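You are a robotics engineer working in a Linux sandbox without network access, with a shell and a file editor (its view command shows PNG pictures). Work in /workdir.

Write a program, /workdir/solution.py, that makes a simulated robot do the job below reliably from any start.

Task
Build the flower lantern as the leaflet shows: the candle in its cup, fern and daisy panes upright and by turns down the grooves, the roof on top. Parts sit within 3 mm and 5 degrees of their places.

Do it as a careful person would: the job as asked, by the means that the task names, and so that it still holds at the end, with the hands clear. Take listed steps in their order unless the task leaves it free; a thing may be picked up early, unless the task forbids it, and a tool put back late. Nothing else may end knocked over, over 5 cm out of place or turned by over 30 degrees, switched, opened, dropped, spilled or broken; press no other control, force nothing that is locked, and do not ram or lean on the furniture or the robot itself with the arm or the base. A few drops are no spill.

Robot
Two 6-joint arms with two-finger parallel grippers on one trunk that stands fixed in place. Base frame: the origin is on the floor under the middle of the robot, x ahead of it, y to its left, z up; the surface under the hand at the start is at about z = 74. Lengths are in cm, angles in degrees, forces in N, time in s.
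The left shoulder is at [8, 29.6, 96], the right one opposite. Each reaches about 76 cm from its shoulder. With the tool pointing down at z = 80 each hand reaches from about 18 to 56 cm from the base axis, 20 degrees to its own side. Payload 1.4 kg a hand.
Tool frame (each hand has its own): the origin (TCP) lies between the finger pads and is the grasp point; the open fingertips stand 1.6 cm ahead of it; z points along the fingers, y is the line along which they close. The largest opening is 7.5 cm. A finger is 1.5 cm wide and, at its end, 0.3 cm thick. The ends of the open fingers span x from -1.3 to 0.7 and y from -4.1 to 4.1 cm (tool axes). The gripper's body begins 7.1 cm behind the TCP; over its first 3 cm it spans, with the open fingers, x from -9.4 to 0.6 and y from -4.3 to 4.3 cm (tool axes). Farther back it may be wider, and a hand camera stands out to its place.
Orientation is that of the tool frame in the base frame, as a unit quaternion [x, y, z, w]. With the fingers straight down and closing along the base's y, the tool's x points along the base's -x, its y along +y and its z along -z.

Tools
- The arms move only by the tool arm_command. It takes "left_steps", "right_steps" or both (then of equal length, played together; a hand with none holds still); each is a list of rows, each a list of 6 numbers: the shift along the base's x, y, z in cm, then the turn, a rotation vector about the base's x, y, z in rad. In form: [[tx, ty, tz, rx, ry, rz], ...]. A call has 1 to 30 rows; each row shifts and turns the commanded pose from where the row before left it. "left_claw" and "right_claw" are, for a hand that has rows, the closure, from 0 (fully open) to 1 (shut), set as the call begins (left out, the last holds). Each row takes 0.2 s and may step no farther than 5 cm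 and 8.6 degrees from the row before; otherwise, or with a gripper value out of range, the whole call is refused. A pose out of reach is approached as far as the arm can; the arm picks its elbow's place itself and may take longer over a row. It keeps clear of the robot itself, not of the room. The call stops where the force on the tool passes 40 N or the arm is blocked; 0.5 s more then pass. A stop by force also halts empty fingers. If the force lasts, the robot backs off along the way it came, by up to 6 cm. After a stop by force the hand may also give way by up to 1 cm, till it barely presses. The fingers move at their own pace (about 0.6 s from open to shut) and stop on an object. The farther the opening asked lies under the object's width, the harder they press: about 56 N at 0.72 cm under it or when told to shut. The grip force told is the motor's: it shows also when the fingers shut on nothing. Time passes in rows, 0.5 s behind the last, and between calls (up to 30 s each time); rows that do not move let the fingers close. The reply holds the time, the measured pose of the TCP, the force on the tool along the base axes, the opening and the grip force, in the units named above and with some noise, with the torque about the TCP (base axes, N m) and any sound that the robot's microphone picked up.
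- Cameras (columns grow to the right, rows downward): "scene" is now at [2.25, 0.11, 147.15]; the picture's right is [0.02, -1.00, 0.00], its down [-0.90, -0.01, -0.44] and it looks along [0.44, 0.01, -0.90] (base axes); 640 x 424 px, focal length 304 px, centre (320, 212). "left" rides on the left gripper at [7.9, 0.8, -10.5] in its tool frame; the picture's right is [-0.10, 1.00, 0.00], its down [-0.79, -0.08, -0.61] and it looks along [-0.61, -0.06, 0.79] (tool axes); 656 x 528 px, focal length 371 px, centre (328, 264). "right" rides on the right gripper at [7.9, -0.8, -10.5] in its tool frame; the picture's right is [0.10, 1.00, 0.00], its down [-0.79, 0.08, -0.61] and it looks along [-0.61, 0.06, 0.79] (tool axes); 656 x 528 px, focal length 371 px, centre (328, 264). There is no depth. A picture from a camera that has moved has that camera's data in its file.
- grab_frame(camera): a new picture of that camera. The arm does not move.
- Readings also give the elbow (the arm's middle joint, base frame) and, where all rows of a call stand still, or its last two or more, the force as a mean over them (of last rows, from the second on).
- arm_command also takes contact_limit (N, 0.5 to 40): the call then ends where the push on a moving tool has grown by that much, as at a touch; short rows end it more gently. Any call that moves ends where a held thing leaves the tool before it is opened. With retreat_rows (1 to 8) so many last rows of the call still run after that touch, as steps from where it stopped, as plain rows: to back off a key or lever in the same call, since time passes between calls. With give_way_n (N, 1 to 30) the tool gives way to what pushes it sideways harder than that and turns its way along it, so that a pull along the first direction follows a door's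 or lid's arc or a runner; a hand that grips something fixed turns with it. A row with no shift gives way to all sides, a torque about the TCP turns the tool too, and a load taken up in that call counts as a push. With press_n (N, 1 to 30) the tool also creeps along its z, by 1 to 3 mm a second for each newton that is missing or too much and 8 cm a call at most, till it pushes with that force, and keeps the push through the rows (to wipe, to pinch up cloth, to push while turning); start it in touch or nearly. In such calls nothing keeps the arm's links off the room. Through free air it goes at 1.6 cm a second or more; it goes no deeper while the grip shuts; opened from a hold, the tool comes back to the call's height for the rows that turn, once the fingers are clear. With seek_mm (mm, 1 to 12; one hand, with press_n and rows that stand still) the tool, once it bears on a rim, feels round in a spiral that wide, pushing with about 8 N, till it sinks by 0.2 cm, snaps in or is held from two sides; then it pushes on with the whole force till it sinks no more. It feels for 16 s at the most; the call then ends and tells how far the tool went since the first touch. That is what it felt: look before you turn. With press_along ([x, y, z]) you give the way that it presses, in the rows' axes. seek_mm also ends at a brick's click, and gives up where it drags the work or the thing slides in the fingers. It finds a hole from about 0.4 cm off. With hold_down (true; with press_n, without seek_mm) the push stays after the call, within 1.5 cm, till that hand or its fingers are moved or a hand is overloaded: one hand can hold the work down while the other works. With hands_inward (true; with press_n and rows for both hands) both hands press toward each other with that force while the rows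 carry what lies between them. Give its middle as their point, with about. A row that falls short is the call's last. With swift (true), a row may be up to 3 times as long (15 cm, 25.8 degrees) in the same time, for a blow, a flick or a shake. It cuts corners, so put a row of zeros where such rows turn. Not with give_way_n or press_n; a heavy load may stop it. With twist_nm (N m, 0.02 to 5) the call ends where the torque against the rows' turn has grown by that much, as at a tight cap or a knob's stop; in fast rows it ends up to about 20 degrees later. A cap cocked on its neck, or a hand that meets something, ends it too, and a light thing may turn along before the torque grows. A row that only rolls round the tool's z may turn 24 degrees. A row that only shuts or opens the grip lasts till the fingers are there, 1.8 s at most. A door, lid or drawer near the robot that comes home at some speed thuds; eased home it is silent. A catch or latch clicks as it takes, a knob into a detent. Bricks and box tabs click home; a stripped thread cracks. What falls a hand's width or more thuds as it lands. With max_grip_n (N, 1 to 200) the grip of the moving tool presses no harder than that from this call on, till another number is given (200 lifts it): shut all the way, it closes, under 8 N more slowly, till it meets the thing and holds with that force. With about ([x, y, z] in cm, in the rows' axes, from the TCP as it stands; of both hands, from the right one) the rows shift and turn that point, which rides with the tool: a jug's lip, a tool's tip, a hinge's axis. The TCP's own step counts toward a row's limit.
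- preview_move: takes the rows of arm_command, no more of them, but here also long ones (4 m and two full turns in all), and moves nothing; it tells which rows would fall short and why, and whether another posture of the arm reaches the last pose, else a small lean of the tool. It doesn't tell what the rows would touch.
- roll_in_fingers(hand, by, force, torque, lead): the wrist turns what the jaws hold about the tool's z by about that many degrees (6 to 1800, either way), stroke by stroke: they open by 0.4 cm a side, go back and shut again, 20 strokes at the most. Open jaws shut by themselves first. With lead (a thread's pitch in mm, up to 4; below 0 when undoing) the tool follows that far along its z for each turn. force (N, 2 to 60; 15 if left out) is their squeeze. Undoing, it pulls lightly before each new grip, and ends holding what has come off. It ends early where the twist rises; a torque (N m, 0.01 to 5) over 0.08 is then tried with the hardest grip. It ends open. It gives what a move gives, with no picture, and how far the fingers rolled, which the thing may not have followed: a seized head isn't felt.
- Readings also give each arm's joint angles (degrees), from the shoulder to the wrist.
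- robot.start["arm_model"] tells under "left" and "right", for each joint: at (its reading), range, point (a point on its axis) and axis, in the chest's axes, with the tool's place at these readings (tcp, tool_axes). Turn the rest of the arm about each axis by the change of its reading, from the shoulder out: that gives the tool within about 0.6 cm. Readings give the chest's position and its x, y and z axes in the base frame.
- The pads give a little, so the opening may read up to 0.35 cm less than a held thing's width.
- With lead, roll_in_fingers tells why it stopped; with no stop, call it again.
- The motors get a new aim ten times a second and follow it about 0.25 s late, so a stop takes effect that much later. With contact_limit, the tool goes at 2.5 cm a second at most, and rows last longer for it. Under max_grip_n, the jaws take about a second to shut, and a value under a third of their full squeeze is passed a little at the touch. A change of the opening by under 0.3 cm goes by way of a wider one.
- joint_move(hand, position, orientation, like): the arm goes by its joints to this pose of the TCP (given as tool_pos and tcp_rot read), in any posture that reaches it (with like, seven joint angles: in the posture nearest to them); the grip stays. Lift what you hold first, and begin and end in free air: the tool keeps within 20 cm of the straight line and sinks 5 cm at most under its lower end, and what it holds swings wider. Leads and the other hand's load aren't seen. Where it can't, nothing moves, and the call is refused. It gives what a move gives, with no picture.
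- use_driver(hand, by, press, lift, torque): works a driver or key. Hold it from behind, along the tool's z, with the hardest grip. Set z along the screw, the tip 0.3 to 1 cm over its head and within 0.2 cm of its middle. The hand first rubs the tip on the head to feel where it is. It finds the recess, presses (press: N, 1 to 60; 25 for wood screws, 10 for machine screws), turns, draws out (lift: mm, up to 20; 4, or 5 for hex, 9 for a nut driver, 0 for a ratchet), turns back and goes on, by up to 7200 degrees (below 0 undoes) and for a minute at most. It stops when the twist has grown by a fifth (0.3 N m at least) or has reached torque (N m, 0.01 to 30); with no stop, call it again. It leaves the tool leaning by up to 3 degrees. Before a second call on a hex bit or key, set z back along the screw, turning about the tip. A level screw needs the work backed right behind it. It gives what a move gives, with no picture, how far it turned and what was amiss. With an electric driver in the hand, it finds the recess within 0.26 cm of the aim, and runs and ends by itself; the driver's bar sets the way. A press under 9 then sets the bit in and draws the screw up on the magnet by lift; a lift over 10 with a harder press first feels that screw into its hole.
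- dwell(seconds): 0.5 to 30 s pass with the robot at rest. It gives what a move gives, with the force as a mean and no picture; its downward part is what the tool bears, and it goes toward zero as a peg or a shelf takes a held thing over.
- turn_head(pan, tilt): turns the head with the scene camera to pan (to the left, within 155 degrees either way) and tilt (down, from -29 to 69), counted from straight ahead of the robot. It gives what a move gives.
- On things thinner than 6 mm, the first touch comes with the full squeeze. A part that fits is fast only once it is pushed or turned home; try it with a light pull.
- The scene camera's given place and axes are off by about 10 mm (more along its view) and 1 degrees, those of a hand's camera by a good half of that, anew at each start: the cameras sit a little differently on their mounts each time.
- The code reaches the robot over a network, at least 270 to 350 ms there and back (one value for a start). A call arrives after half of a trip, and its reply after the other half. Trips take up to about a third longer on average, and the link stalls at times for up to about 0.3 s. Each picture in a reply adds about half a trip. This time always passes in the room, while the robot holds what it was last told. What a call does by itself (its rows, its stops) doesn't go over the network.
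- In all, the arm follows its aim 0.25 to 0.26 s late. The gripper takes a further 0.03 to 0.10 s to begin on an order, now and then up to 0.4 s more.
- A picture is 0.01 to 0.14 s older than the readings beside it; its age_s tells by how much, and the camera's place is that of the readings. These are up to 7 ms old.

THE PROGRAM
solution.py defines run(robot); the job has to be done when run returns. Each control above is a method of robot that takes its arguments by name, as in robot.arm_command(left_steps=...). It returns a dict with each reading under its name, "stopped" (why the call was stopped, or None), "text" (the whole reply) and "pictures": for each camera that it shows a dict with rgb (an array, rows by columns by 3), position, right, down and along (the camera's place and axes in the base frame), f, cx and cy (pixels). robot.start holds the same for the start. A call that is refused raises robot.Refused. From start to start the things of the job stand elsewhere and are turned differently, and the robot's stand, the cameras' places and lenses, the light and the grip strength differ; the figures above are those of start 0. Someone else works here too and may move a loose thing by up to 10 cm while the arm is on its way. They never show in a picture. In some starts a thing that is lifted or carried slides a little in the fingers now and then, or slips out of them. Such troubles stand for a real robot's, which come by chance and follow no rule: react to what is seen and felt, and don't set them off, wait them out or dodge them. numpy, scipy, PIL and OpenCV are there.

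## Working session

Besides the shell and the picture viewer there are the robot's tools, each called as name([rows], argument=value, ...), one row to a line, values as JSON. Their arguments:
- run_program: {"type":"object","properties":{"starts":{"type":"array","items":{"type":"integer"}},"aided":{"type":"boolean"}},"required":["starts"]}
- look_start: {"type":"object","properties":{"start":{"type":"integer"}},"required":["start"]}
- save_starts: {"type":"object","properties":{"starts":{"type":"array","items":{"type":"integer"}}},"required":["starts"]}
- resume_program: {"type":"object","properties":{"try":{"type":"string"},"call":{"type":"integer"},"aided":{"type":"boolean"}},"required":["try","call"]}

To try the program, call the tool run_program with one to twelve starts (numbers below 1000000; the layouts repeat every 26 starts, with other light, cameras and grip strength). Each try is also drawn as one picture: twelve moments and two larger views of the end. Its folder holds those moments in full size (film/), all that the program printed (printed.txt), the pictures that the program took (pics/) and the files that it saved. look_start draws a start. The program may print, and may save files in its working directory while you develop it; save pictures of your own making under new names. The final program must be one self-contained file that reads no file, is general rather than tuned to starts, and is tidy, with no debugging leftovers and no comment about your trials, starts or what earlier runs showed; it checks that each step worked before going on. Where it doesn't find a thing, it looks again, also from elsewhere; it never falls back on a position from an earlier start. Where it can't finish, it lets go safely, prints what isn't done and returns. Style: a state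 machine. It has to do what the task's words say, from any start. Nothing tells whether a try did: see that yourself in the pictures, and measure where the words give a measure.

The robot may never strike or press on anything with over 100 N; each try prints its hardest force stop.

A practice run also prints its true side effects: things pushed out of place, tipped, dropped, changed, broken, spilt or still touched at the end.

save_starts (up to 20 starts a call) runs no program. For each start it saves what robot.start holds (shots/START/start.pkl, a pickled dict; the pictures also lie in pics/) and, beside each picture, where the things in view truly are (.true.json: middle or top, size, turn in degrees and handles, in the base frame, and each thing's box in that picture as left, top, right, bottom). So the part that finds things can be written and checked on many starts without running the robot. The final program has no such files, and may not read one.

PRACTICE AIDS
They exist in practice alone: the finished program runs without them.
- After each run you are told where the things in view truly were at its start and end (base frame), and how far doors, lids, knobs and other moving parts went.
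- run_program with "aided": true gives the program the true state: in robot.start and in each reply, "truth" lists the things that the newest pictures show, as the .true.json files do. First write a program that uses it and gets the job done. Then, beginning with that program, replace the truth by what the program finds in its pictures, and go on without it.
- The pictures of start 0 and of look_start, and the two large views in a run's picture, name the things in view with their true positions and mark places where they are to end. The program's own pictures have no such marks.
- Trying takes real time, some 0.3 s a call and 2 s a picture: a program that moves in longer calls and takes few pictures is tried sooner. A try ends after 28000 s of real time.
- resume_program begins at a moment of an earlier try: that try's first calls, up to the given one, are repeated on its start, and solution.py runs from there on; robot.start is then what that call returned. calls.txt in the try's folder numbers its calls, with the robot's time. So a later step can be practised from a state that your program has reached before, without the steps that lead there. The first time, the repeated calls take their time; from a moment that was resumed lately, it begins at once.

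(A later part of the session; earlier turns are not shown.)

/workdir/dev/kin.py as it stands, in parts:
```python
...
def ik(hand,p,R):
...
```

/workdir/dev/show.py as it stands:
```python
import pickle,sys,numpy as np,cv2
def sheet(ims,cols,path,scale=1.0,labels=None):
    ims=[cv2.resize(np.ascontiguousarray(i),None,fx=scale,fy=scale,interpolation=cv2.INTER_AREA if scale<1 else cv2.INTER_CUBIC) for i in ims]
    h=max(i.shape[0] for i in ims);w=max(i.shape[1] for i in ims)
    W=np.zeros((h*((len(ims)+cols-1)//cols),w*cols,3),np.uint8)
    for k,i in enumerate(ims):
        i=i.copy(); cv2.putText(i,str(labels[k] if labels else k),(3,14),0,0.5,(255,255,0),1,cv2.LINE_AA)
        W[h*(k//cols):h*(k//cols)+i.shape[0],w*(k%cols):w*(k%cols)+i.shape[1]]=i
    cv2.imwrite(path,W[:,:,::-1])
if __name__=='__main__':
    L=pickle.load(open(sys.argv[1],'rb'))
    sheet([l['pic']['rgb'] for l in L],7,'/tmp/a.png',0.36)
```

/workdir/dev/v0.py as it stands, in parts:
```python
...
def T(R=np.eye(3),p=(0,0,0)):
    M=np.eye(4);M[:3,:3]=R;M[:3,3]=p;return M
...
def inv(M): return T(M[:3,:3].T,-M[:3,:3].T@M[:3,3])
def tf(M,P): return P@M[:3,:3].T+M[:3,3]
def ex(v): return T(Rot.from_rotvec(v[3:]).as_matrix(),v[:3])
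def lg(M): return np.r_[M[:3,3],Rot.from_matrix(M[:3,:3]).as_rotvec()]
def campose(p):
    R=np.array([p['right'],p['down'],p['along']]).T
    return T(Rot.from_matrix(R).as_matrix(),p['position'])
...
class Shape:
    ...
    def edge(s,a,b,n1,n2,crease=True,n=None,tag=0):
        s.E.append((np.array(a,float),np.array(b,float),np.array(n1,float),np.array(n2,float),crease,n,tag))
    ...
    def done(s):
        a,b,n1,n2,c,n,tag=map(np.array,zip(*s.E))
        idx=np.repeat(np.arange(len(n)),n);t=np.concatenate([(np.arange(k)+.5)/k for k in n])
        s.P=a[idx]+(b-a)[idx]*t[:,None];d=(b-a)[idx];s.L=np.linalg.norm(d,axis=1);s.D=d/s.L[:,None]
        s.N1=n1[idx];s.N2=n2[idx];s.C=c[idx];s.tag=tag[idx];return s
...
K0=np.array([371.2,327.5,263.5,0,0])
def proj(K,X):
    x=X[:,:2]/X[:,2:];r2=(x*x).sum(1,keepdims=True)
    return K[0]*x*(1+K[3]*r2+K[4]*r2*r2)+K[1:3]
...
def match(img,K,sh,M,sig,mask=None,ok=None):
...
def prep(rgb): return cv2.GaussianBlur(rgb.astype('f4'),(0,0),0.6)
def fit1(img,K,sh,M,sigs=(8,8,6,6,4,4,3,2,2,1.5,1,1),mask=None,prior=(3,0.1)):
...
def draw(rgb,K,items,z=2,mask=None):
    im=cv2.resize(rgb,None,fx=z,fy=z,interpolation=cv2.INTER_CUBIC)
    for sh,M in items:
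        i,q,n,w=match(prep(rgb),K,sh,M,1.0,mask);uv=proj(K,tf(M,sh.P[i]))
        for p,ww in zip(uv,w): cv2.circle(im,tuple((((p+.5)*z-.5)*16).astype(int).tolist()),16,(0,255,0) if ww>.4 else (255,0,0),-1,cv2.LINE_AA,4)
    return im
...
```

run_program(starts=[1,2,3,4])

```text
start 1: the program ran to its end; ended at 188 s after 95 calls; force stops 0; side effects: none; picture: runs/008_start1/film.png
truly, at the start (base frame, cm): lantern base middle [38.9, -0.2, 79.6], turned 169.0 degrees; battery candle middle [27.9, -14.5, 77.2], turned 106.0 degrees; fern pane middle [28.7, 26.2, 79.6], turned -98.0 degrees; daisy pane middle [27.9, 18.3, 79.6], turned -98.0 degrees; fern pane middle [34.0, 17.4, 79.6], turned -98.0 degrees; daisy pane middle [35.2, 25.3, 79.6], turned -98.0 degrees; fern pane middle [41.0, 24.5, 79.6], turned -98.0 degrees; daisy pane middle [39.9, 16.5, 79.6], turned -98.0 degrees; lantern roof middle [40.7, -21.6, 76.7], turned 95.0 degrees; pane stand middle [34.4, 21.4, 75.2], turned -98.0 degrees; letter k block middle [31.0, 46.0, 75.2], turned -85.0 degrees; letter a block middle [38.0, 46.0, 75.2], turned -87.0 degrees; leaflet middle [59.7, 3.0, 87.3], turned -90.0 degrees; letter s block middle [38.5, 52.5, 75.2], turned -95.0 degrees; daisy block middle [45.6, 50.5, 75.2], turned -88.0 degrees
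truly, at the end (base frame, cm): lantern base middle [38.9, -0.2, 79.6], turned 169.0 degrees; battery candle middle [27.9, -14.5, 77.2], turned 106.0 degrees; fern pane middle [28.7, 26.2, 79.6], turned -98.0 degrees; daisy pane middle [27.9, 18.3, 79.6], turned -98.0 degrees; fern pane middle [34.0, 17.4, 79.6], turned -98.0 degrees; daisy pane middle [35.2, 25.3, 79.6], turned -98.0 degrees; fern pane middle [41.0, 24.5, 79.6], turned -98.0 degrees; daisy pane middle [39.9, 16.5, 79.6], turned -98.0 degrees; lantern roof middle [40.7, -21.6, 76.7], turned 95.0 degrees; pane stand middle [34.4, 21.4, 75.2], turned -98.0 degrees; leaflet middle [59.7, 3.0, 87.3], turned -90.0 degrees; white blotter middle [27.6, -72.5, 75.3], turned -90.0 degrees
three rows 0 mean [ 1.73 -1.05  6.01  0.23 -0.45 -0.68  0.46  0.46  0.26] sd [0.94 0.31 0.88 0.1  0.17 0.31 0.28 0.11 0.16]
three rows 0.2 mean [ 1.93 -1.49  6.15  0.24 -0.4  -0.78  0.48  0.42  0.22] sd [1.08 0.58 0.78 0.1  0.24 0.46 0.29 0.17 0.12]
slow 0 mean [ 1.46 -2.03  5.15  0.36 -0.3  -0.7   0.36  0.45  0.27] sd [0.37 0.5  0.76 0.04 0.19 0.22 0.15 0.02 0.06]
slow 0.2 mean [ 1.62 -2.77  5.58  0.37 -0.16 -1.    0.54  0.33  0.1 ] sd [0.29 0.77 0.52 0.07 0.14 0.23 0.15 0.14 0.1 ]
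dither 0 mean [ 0.11 -1.83  0.    0.1   0.8  -1.19  0.74 -0.14 -0.02] sd [1.02 0.51 1.15 0.12 0.29 0.41 0.25 0.02 0.11]
dither 0.2 mean [ 0.23 -1.05 -0.29  0.03  0.7  -0.97  0.64 -0.14 -0.23] sd [0.68 0.68 0.99 0.05 0.15 0.28 0.1  0.05 0.12]
j2 [-0.07  0.71  0.6  -0.39 -0.09 -0.03] [-0.18  0.17 -0.74]
j2 [-0.1   0.8   0.31 -0.06 -0.12 -0.32] [-0.19  0.21 -0.67]
j2 [-0.12  0.52  0.42 -0.23  0.04 -0.09] [-0.08  0.21 -0.54]
real 144.3530671596527 188.2

start 2: the program ran to its end; ended at 183 s after 95 calls; force stops 0; side effects: none; picture: runs/008_start2/film.png
truly, at the start (base frame, cm): lantern base middle [43.0, 2.9, 79.6], turned -85.0 degrees; battery candle middle [29.5, -8.1, 77.2], turned 93.0 degrees; fern pane middle [35.5, 25.0, 79.6], turned -72.0 degrees; daisy pane middle [38.3, 17.5, 79.6], turned -72.0 degrees; fern pane middle [44.2, 19.5, 79.6], turned -72.0 degrees; daisy pane middle [41.7, 27.0, 79.6], turned -72.0 degrees; fern pane middle [47.3, 28.9, 79.6], turned -72.0 degrees; daisy pane middle [49.8, 21.3, 79.6], turned -72.0 degrees; lantern roof middle [40.5, -21.5, 76.7], turned -76.0 degrees; pane stand middle [42.8, 23.2, 75.2], turned -72.0 degrees; letter k block middle [36.0, 46.0, 75.2], turned -85.0 degrees; letter a block middle [43.0, 46.0, 75.2], turned -87.0 degrees; letter s block middle [43.5, 52.5, 75.2], turned -95.0 degrees; leaflet middle [64.7, 3.0, 87.3], turned -90.0 degrees; daisy block middle [50.6, 50.5, 75.2], turned -88.0 degrees
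truly, at the end (base frame, cm): lantern base middle [43.0, 2.9, 79.6], turned -85.0 degrees; battery candle middle [29.5, -8.1, 77.2], turned 93.0 degrees; fern pane middle [35.5, 25.0, 79.6], turned -72.0 degrees; daisy pane middle [38.3, 17.5, 79.6], turned -72.0 degrees; fern pane middle [44.2, 19.5, 79.6], turned -72.0 degrees; daisy pane middle [41.7, 27.0, 79.6], turned -72.0 degrees; fern pane middle [47.3, 28.9, 79.6], turned -72.0 degrees; daisy pane middle [49.8, 21.3, 79.6], turned -72.0 degrees; lantern roof middle [40.5, -21.5, 76.7], turned -76.0 degrees; pane stand middle [42.8, 23.2, 75.2], turned -72.0 degrees; leaflet middle [64.7, 3.0, 87.3], turned -90.0 degrees
three rows 0 mean [ 1.13 -0.85  5.9   0.2  -0.92  0.05 -0.02  0.36  0.22] sd [0.64 0.54 0.86 0.06 0.09 0.2  0.11 0.2  0.17]
three rows 0.2 mean [ 0.54 -0.92  4.97  0.34 -0.98  0.33 -0.23  0.5   0.39] sd [1.33 0.61 1.55 0.13 0.18 0.35 0.19 0.13 0.1 ]
slow 0 mean [ 0.36 -1.74  5.43  0.43 -0.85  0.04 -0.04  0.45  0.26] sd [0.55 0.42 0.43 0.02 0.1  0.21 0.16 0.12 0.11]
slow 0.2 mean [ 0.62 -2.02  5.51  0.42 -0.75 -0.12  0.03  0.42  0.22] sd [0.31 0.71 0.56 0.1  0.11 0.19 0.12 0.12 0.11]
dither 0 mean [-1.32 -0.83 -1.36  0.16  0.3  -0.15  0.15 -0.11 -0.25] sd [0.45 0.78 0.95 0.07 0.13 0.07 0.11 0.05 0.04]
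dither 0.2 mean [-1.06 -0.63 -1.01  0.18  0.41 -0.39  0.34 -0.01 -0.17] sd [0.87 0.84 1.14 0.09 0.12 0.18 0.08 0.04 0.13]
j2 [-0.01  1.13  0.06 -0.05  0.03  0.17] [-0.16  0.14 -0.78]
j2 [ 0.04  0.72  0.28 -0.19  0.06  0.07] [-0.15  0.11 -0.6 ]
j2 [-0.02  0.84  0.46 -0.38 -0.08  0.01] [-0.16  0.11 -0.76]
real 140.45476269721985 182.9

start 3: the program ran to its end; ended at 184 s after 95 calls; force stops 0; side effects: none; picture: runs/008_start3/film.png
truly, at the start (base frame, cm): lantern base middle [38.0, 8.6, 79.6], turned -90.0 degrees; battery candle middle [23.1, 11.4, 77.2], turned -86.0 degrees; fern pane middle [34.0, 37.1, 79.6], turned -110.0 degrees; daisy pane middle [31.5, 29.5, 79.6], turned -110.0 degrees; fern pane middle [37.3, 27.4, 79.6], turned -110.0 degrees; daisy pane middle [40.0, 34.9, 79.6], turned -110.0 degrees; fern pane middle [45.6, 32.8, 79.6], turned -110.0 degrees; daisy pane middle [42.8, 25.3, 79.6], turned -110.0 degrees; lantern roof middle [40.2, -15.1, 76.7], turned -97.0 degrees; letter k block middle [31.0, 51.0, 75.2], turned -85.0 degrees; locking wedge middle [31.0, 57.5, 75.0], turned -90.0 degrees; letter a block middle [38.0, 51.0, 75.2], turned -87.0 degrees; letter s block middle [38.5, 57.5, 75.2], turned -95.0 degrees; daisy block middle [45.6, 55.5, 75.2], turned -88.0 degrees; leaflet middle [59.7, 8.0, 87.3], turned -90.0 degrees; pane stand middle [38.5, 31.2, 75.2], turned -110.0 degrees
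truly, at the end (base frame, cm): lantern base middle [38.0, 8.6, 79.6], turned -90.0 degrees; battery candle middle [23.1, 11.4, 77.2], turned -86.0 degrees; fern pane middle [34.0, 37.1, 79.6], turned -110.0 degrees; daisy pane middle [31.5, 29.5, 79.6], turned -110.0 degrees; fern pane middle [37.3, 27.4, 79.6], turned -110.0 degrees; daisy pane middle [40.0, 34.9, 79.6], turned -110.0 degrees; fern pane middle [45.6, 32.8, 79.6], turned -110.0 degrees; daisy pane middle [42.8, 25.3, 79.6], turned -110.0 degrees; lantern roof middle [40.2, -15.1, 76.7], turned -97.0 degrees; leaflet middle [59.7, 8.0, 87.3], turned -90.0 degrees; pane stand middle [38.5, 31.2, 75.2], turned -110.0 degrees; white blotter middle [27.6, -67.5, 75.3], turned -90.0 degrees; felt pad middle [35.8, -67.5, 75.4], turned -90.0 degrees; top board middle [44.0, -67.5, 75.8], turned -90.0 degrees
three rows 0 mean [ 1.7  -1.18  6.48  0.26 -0.72 -0.38  0.22  0.49  0.43] sd [0.45 0.27 1.24 0.04 0.12 0.16 0.11 0.11 0.1 ]
three rows 0.2 mean [ 2.18 -1.83  6.62  0.25 -0.73 -0.39  0.1   0.46  0.53] sd [0.3  0.35 0.35 0.07 0.08 0.1  0.13 0.12 0.11]
slow 0 mean [ 1.51 -2.32  6.2   0.4  -0.7  -0.34  0.07  0.5   0.5 ] sd [0.38 0.39 0.47 0.05 0.06 0.14 0.11 0.14 0.11]
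slow 0.2 mean [ 1.71 -2.71  5.99  0.41 -0.35 -0.82  0.38  0.47  0.46] sd [0.27 0.56 0.7  0.04 0.07 0.18 0.13 0.06 0.06]
dither 0 mean [-0.37 -2.28  0.21  0.18  0.53 -0.83  0.47 -0.15  0.04] sd [0.61 0.33 0.45 0.06 0.15 0.15 0.12 0.08 0.13]
dither 0.2 mean [ 0.17 -2.01  0.73  0.16  0.66 -1.13  0.69 -0.05  0.18] sd [0.35 0.25 0.65 0.05 0.07 0.12 0.1  0.06 0.08]
j2 [ 0.    0.97  0.19 -0.11  0.02  0.02] [-0.16  0.14 -0.73]
j2 [-0.05  0.8   0.25 -0.12 -0.09 -0.02] [-0.16  0.14 -0.64]
j2 [-0.06  0.89 -0.12  0.03 -0.09 -0.18] [-0.07  0.07 -0.54]
real 143.77398443222046 183.7

start 4: the program ran to its end; ended at 182 s after 95 calls; force stops 0; side effects: none; picture: runs/008_start4/film.png
truly, at the start (base frame, cm): lantern base middle [36.2, 7.7, 79.6], turned -90.0 degrees; battery candle middle [24.1, -4.3, 77.2], turned 134.0 degrees; fern pane middle [28.4, 35.3, 79.6], turned -123.0 degrees; daisy pane middle [24.2, 28.5, 79.6], turned -123.0 degrees; fern pane middle [29.4, 25.1, 79.6], turned -123.0 degrees; daisy pane middle [33.8, 31.7, 79.6], turned -123.0 degrees; fern pane middle [38.7, 28.5, 79.6], turned -123.0 degrees; daisy pane middle [34.3, 21.8, 79.6], turned -123.0 degrees; lantern roof middle [33.8, -17.7, 76.7], turned -90.0 degrees; pane stand middle [31.5, 28.5, 75.2], turned -123.0 degrees; letter k block middle [26.0, 51.0, 75.2], turned -85.0 degrees; letter a block middle [33.0, 51.0, 75.2], turned -87.0 degrees; leaflet middle [54.7, 8.0, 87.3], turned -90.0 degrees; locking wedge middle [26.0, 57.5, 75.0], turned -90.0 degrees; letter s block middle [33.5, 57.5, 75.2], turned -95.0 degrees; daisy block middle [40.6, 55.5, 75.2], turned -88.0 degrees
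truly, at the end (base frame, cm): lantern base middle [36.2, 7.7, 79.6], turned -90.0 degrees; battery candle middle [24.1, -4.3, 77.2], turned 134.0 degrees; fern pane middle [28.4, 35.3, 79.6], turned -123.0 degrees; daisy pane middle [24.2, 28.5, 79.6], turned -123.0 degrees; fern pane middle [29.4, 25.1, 79.6], turned -123.0 degrees; daisy pane middle [33.8, 31.7, 79.6], turned -123.0 degrees; fern pane middle [38.7, 28.5, 79.6], turned -123.0 degrees; daisy pane middle [34.3, 21.8, 79.6], turned -123.0 degrees; lantern roof middle [33.8, -17.7, 76.7], turned -90.0 degrees; leaflet middle [54.7, 8.0, 87.3], turned -90.0 degrees; pane stand middle [31.5, 28.5, 75.2], turned -123.0 degrees; felt pad middle [30.8, -67.5, 75.4], turned -90.0 degrees; white blotter middle [22.6, -67.5, 75.3], turned -90.0 degrees; top board middle [39.0, -67.5, 75.8], turned -90.0 degrees; corrugated card middle [14.4, -67.5, 75.4], turned -90.0 degrees
three rows 0 mean [ 2.11 -1.46  6.13  0.2  -0.57 -0.52  0.24  0.4   0.34] sd [0.75 0.45 0.74 0.06 0.2  0.25 0.15 0.17 0.07]
three rows 0.2 mean [ 1.86 -1.62  5.76  0.22 -0.47 -0.58  0.28  0.39  0.39] sd [0.87 0.83 1.   0.12 0.11 0.1  0.05 0.16 0.1 ]
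slow 0 mean [ 1.76 -1.68  5.37  0.37 -0.55 -0.37  0.1   0.59  0.37] sd [0.42 0.67 0.63 0.1  0.06 0.14 0.13 0.14 0.23]
slow 0.2 mean [ 1.73 -2.28  5.16  0.43 -0.35 -0.63  0.24  0.56  0.32] sd [0.4  0.39 0.56 0.03 0.13 0.15 0.1  0.11 0.15]
dither 0 mean [ 0.13 -1.23 -0.42  0.07  0.4  -0.49  0.23 -0.09 -0.09] sd [0.51 0.57 0.87 0.06 0.11 0.24 0.2  0.05 0.06]
dither 0.2 mean [ 0.83 -1.47 -0.26  0.1   0.65 -0.9   0.44  0.01 -0.08] sd [0.52 0.43 0.75 0.04 0.05 0.18 0.1  0.03 0.14]
j2 [-0.04  0.76  0.01  0.16  0.03 -0.01] [-0.15  0.18 -0.51]
j2 [-0.08  0.95  0.14 -0.05 -0.1  -0.05] [-0.16  0.15 -0.7 ]
j2 [-0.05  0.39  0.73 -0.42 -0.06 -0.01] [-0.18  0.17 -0.59]
real 141.7716944217682 182.1
```

```bash
cd /workdir/dev; cat > m5.py <<'EOF'
from v0 import *
from kin import *
import glob
W=np.full((900,1600,3),255,np.uint8)
for n,f in enumerate(sorted(glob.glob('/workdir/runs/008*/rec.pkl'))):
    rec=[r for r in pickle.load(open(f,'rb')) if r[0]=='creep']
    for j in range(6):
        y0=150*j+75
        for k,r in enumerate(rec):
            qr=ik('left',r[2],r[3]);m=rec[15][1]
            cv2.circle(W,(400*n+10+7*k,int(y0-45*(r[1][j]-m[j]))),2,(255,0,0),-1)
            cv2.circle(W,(400*n+10+7*k,int(y0-45*(qr[j]-m[j]))),2,(0,0,0),-1)
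cv2.imwrite('/tmp/a.png',W)
EOF
python3 m5.py
```

```text
(no output)
```

View /tmp/a.png

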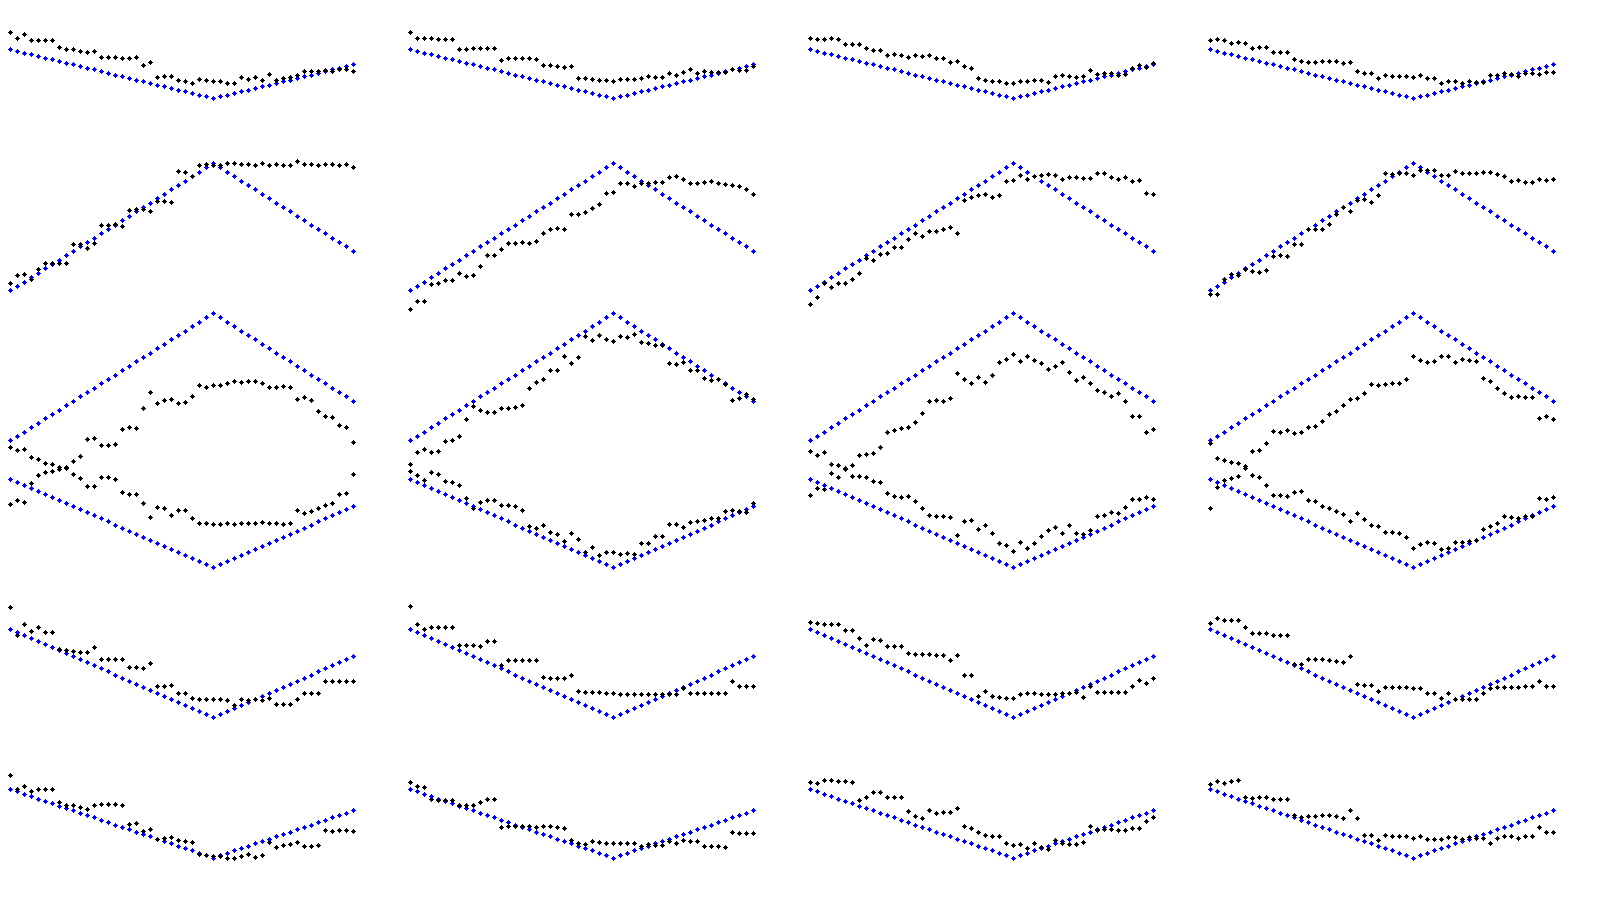

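```bash
cd /workdir && python3 -c "
import sys; sys.path.append('dev')
from show import *
L=pickle.load(open('runs/005_start1/log.pkl','rb'))
g=lambda a:(255*np.clip(a/255.*1.6,0,1)**0.6).astype('u1')
ims=[]
for k,x0 in ((18,0),(21,150)):
    a=cv2.resize(g(L[k]['pic']['rgb'])[200:528,x0:(656 if k==18 else 500)],None,fx=1.9,fy=1.9,interpolation=cv2.INTER_CUBIC)
    for u in range(0,700,50):
        if u>=x0: cv2.putText(a,str(u),(int((u-x0)*1.9),12),0,0.4,(255,0,0),1); cv2.line(a,(int((u-x0)*1.9),0),(int((u-x0)*1.9),20),(255,0,0))
    for v in range(200,528,50): cv2.putText(a,str(v),(0,int((v-200)*1.9)),0,0.4,(255,0,0),1); cv2.line(a,(0,int((v-200)*1.9)),(30,int((v-200)*1.9)),(255,0,0))
    ims.append(a)
cv2.imwrite('/tmp/a.png',np.hstack(ims)[:,:,::-1])
S=lambda s:g(cv2.imread(f'shots/{s}/pics/000_scene.png')[:,:,::-1])
sheet([S(11)[60:240,0:220],S(8)[60:240,160:380],S(24)[30:210,170:390],S(7)[50:230,200:420]],4,'/tmp/b.png',2)
"
```

```text
(no output)
```

View /tmp/a.png

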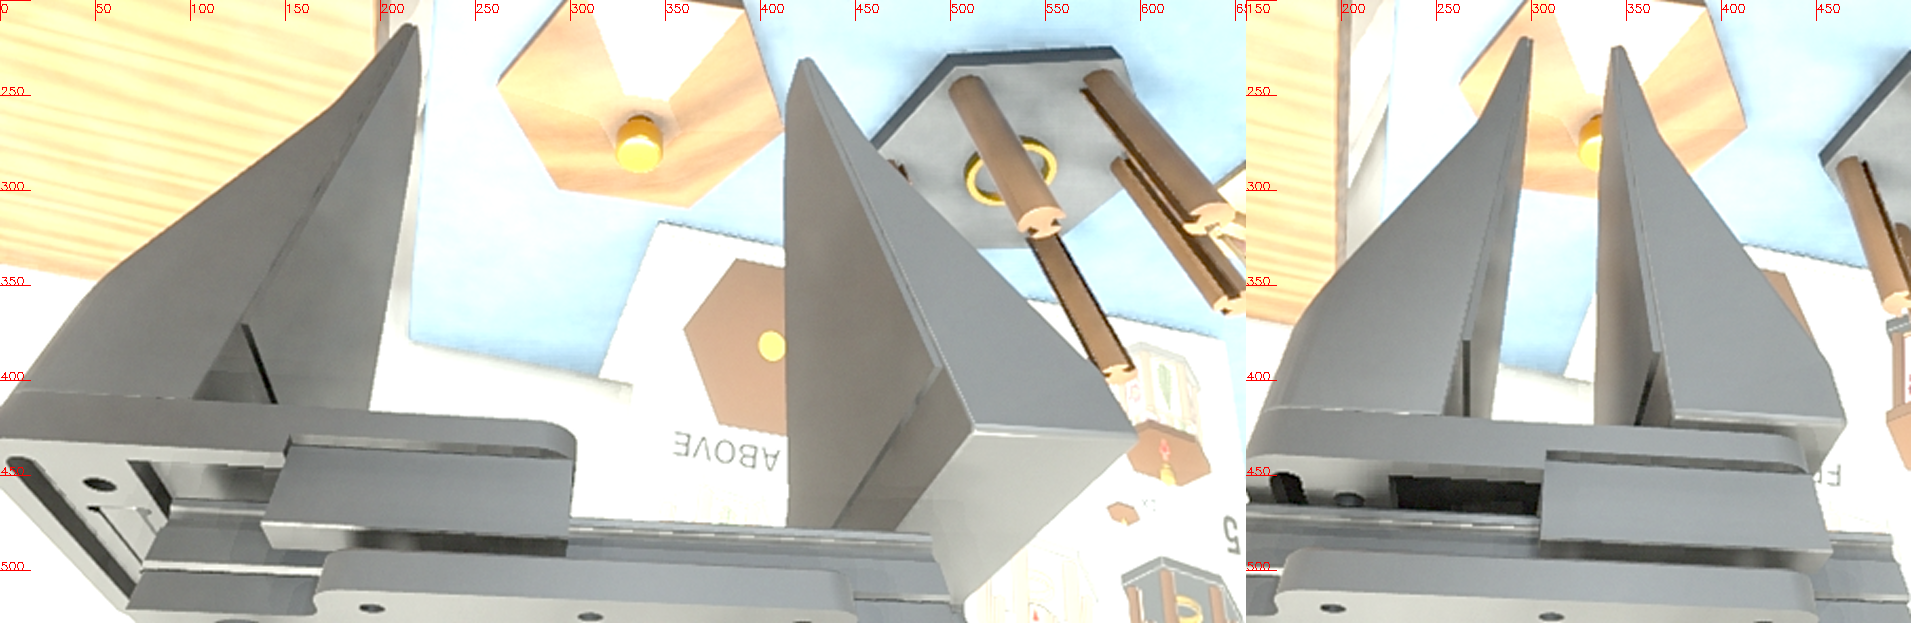

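View /tmp/b.png

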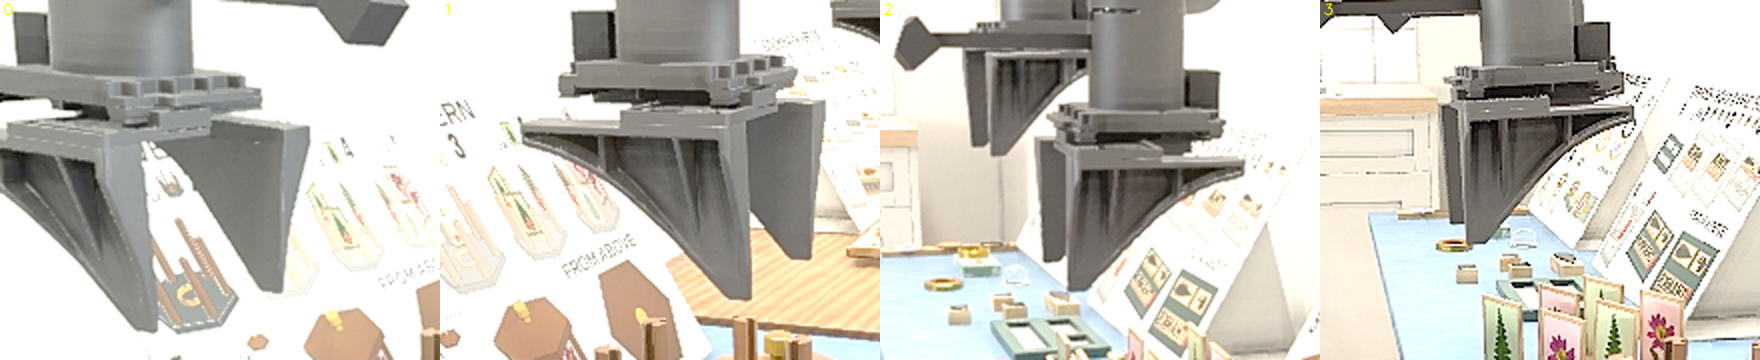

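```bash
cd /workdir/dev && cat > m6.py <<'EOF'
from v0 import *
from show import sheet
L=pickle.load(open('/workdir/runs/005_start1/log.pkl','rb'))
S=[pickle.load(open(f'/workdir/shots/{s}/start.pkl','rb')) for s in range(26)]
def mount(S,h): return inv(T(Rot.from_quat(S[h+'_tcp_rot']).as_matrix(),S[h+'_tool_pos']))@campose(S['pictures'][h])
X0={}
for h in('left','right'):
    Xs=[mount(s,h) for s in S];X0[h]=T(Rot.from_matrix([x[:3,:3] for x in Xs]).mean().as_matrix(),np.mean([x[:3,3] for x in Xs],0));print(h,X0[h])
def tri(a,b,s):
    X=X0['right'];A=[];B=[]
    for uv,w in((a,7.49),(b,1.5)):
        d=X[:3,:3]@np.r_[(np.array(uv)-K0[1:3])/K0[0],1];d/=np.linalg.norm(d);Pm=np.eye(3)-np.outer(d,d);A.append(Pm);B.append(Pm@(X[:3,3]-[0,s*w/2,0]))
    return np.linalg.lstsq(np.vstack(A),np.concatenate(B),rcond=None)[0]
for a,b,s in [((423,231),(346,224),1),((513,425),(374,414),1),((599,429),(465,420),1),((217,213),(298,220),-1),((175,256),(271,268),-1),((52,349),(183,358),-1),((8,405),(158,414),-1),((101,410),(255,417),-1)]: print(tri(a,b,s))
def bp(uv,axis,val):
    X=X0['right'];d=X[:3,:3]@np.r_[(np.array(uv)-K0[1:3])/K0[0],1];return X[:3,3]+d*(val-X[axis,3])/d[axis]
print('back')
for uv in((413,255),(413,350),(415,470)): print(bp(uv,1,3.745-.2))
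for uv in((221,245),(207,330),(194,410)): print(bp(uv,1,-3.745-.2))
pickle.dump(X0,open('/tmp/X0.pkl','wb'))
EOF
python3 m6.py
```

```text
left [[ -0.097  -0.787  -0.609   7.91 ]
 [  0.995  -0.077  -0.06    0.77 ]
 [  0.     -0.612   0.791 -10.482]
 [  0.      0.      0.      1.   ]]
right [[  0.097  -0.787  -0.609   7.934]
 [  0.995   0.077   0.06   -0.798]
 [ -0.     -0.612   0.791 -10.448]
 [  0.      0.      0.      1.   ]]
[ 0.566 -0.118  1.645]
[ 0.823  0.12  -6.278]
[ 0.76   2.099 -6.249]
[ 0.643 -0.442  1.545]
[ 0.559 -1.11  -1.211]
[ 0.481 -2.761 -4.848]
[ 0.418 -2.86  -6.241]
[ 0.816 -0.816 -6.445]
back
[-0.666  3.545  1.72 ]
[-2.967  3.545 -1.276]
[-5.263  3.545 -4.647]
[-0.258 -3.945  0.807]
[-1.921 -3.945 -1.86 ]
[-3.28  -3.945 -3.997]
```

```bash
cd /workdir/dev && cat > m7.py <<'EOF'
from v0 import *
from show import sheet
L=pickle.load(open('/workdir/runs/005_start1/log.pkl','rb'))
S=[pickle.load(open(f'/workdir/shots/{s}/start.pkl','rb')) for s in range(26)]
X0=pickle.load(open('/tmp/X0.pkl','rb'))
FP=dict(xf=0.6,xf2=0.6,ztip=1.6,t0=0.25,t1=0.75,t15=1.0,t2=2.3,t3=2.4,t4=2.45,zb=-6.25,xa=-0.9,xb=-4.2,xa2=-0.9,xb2=-4.2,ti=0.0)
def fshape(w,xf,xf2,ztip,t0,t1,t15,t2,t3,t4,zb,xa,xb,xa2,xb2,ti):
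    s=Shape();n=[0,0,-1.]
    fx=lambda z:xf+(xf2-xf)*(1.6-z)/7.8
    for sg in(1,-1):
        P=lambda x,t,z:(x,sg*(w/2+t),z)
        F=lambda t,z:P(fx(z),t,z)
        e=lambda a,b,k,tag:s.edge(a,b,[1,0,-1],[1,0,-1],n=k,tag=tag)
        e(F(t0,1.3),F(t1,-0.8),10,0);e(F(t15,-1.5),F(t2,-4.4),16,1);e(F(t3,-5.1),F(t4,-6.0),8,2)
        e(F(0.04,ztip),F(0.2,ztip),2,3)
        e(P(xa if sg>0 else xa2,0,0.6),P(xb if sg>0 else xb2,0,-3.8),20,4)
        e(F(ti,1),F(ti,-4.5),14,5)
        if sg>0: e(F(0.3,zb),F(2.2,zb),10,6)
    return s.done()
views=[]
cams=[]
for si,s in enumerate(S):
    for h in('left','right'):
        cams.append(h);views.append((len(cams)-1,prep(s['pictures'][h]['rgb']),s[h+'_grip_width'],s['pictures'][h]['rgb']))
for k in range(18,23):
    for rep in range(3): views.append((3,prep(L[k]['pic']['rgb']),L[k]['read']['right_grip_width'],L[k]['pic']['rgb']))
par=dict(FP);Xs=[None]*len(cams)
rng=np.random.default_rng(0)
def init(par):
    for c,img,w,_ in views[:52]:
        sh=fshape(w,**par);M0=inv(X0[cams[c]]);best=(None,0)
        starts=[rng.normal(0,.5,3) for t in range(14)]
        for d in starts:
            M,sc=fit1(img,K0,sh,T(p=d)@M0,sigs=(12,12,8,8,5,3,2,1.5,1),prior=(1,.004))
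            if sc>best[1]: best=(M,sc)
        if Xs[c] is not None:
            M,sc=fit1(img,K0,sh,Xs[c],sigs=(3,2,1.5,1),prior=(1,.004))
            if sc>best[1]: best=(M,sc)
        Xs[c]=best[0]
free=list(par);nf=len(free);N=nf+6*len(cams)
for outer in range(2):
  init(par)
  for sig in (3,3,2,2,1.5,1.5,1,1,1,.7,.7):
    H=np.eye(N)*1e-3;g=np.zeros(N);sc=[]
    for c,img,w,_ in views:
        sh=fshape(w,**par);M=Xs[c];i,q,n,ww=match(img,K0,sh,M,sig);P=sh.P[i];sc.append(ww.mean())
        f=lambda M,P:((proj(K0,tf(M,P))-q)*n).sum(1);r=f(M,P);J=np.zeros((len(r),N))
        for a,k in enumerate(free): J[:,a]=(f(M,fshape(w,**{**par,k:par[k]+1e-4}).P[i])-r)/1e-4
        for a in range(6): J[:,nf+6*c+a]=(f(ex(np.eye(6)[a]*1e-5)@M,P)-r)/1e-5
        ww=ww/max(sig,.7)**2;H+=J.T@(J*ww[:,None]);g+=J.T@(ww*r)
    for c,h in enumerate(cams):
        d=lg(Xs[c]@X0[h]);W=np.array([.5,.5,.7,.01,.01,.01])**-2;sl=slice(nf+6*c,nf+6*c+6)
        H[sl,sl]+=np.diag(W);g[sl]+=W*d
    for k,v0 in(('ztip',1.6),('xf',.65)):
        a=free.index(k);H[a,a]+=400;g[a]+=400*(par[k]-v0)
    v=-np.linalg.solve(H,g)
    for a,k in enumerate(free): par[k]+=v[a]
    Xs=[ex(v[nf+6*c:][:6])@M for c,M in enumerate(Xs)]
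  print({k:round(float(v),3) for k,v in par.items()});print(np.round(sc,2))
D=np.array([lg(M@X0[h]) for M,h in zip(Xs,cams)]);D[:,3:]*=57.3;print(D.mean(0),D.std(0),np.abs(D).max(0));print(D[2:4])
pickle.dump((par,Xs),open('/tmp/m7.pkl','wb'))
sheet([draw(views[j][3],K0,[(fshape(views[j][2],**par),Xs[views[j][0]])],z=2)[380:] for j in(3,10,46,61)],2,'/tmp/a.png',0.62)
EOF
time python3 m7.py
```

```text
{'xf': 0.612, 'xf2': 1.052, 'ztip': 1.605, 't0': 0.364, 't1': 0.646, 't15': 0.776, 't2': 1.822, 't3': 2.111, 't4': 2.132, 'zb': -6.497, 'xa': -1.23, 'xb': -4.2, 'xa2': -1.311, 'xb2': -4.219, 'ti': 0.066}
[0.36 0.5  0.6  0.51 0.56 0.6  0.66 0.68 0.56 0.66 0.66 0.68 0.35 0.6  0.63 0.32 0.32 0.64 0.59 0.69 0.56 0.59 0.38 0.47 0.6  0.62 0.64 0.59 0.35 0.62 0.57 0.6  0.34 0.6  0.58 0.6  0.32 0.66 0.58
 0.58 0.59 0.61 0.42 0.59 0.6  0.7  0.56 0.63 0.38 0.58 0.62 0.64 0.56 0.56 0.56 0.55 0.55 0.55 0.5  0.5  0.5  0.46 0.46 0.46 0.44 0.44 0.44]
{'xf': 0.613, 'xf2': 0.971, 'ztip': 1.588, 't0': 0.358, 't1': 0.664, 't15': 0.816, 't2': 1.887, 't3': 2.131, 't4': 2.313, 'zb': -6.468, 'xa': -1.22, 'xb': -4.152, 'xa2': -1.321, 'xb2': -4.264, 'ti': 0.113}
[0.63 0.54 0.62 0.56 0.59 0.6  0.68 0.65 0.57 0.64 0.68 0.66 0.61 0.6  0.65 0.6  0.6  0.64 0.63 0.7  0.57 0.59 0.61 0.62 0.58 0.61 0.66 0.56 0.39 0.62 0.6  0.61 0.63 0.6  0.6  0.6  0.63 0.63 0.61
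 0.62 0.68 0.61 0.66 0.59 0.61 0.66 0.57 0.6  0.35 0.57 0.66 0.64 0.57 0.57 0.57 0.59 0.59 0.59 0.54 0.54 0.54 0.46 0.46 0.46 0.42 0.42 0.42]
[-0.001  0.079  0.058  0.001 -0.068  0.011] [0.321 0.352 0.75  0.451 0.535 0.325] [0.679 1.038 1.526 1.308 1.149 0.824]
[[ 0.191  0.721  0.228  0.046  0.717 -0.195]
 [-0.284 -0.057 -0.037 -0.113 -0.17   0.342]]
real	1m46.544s
user	2m6.035s
sys	0m0.910s
```

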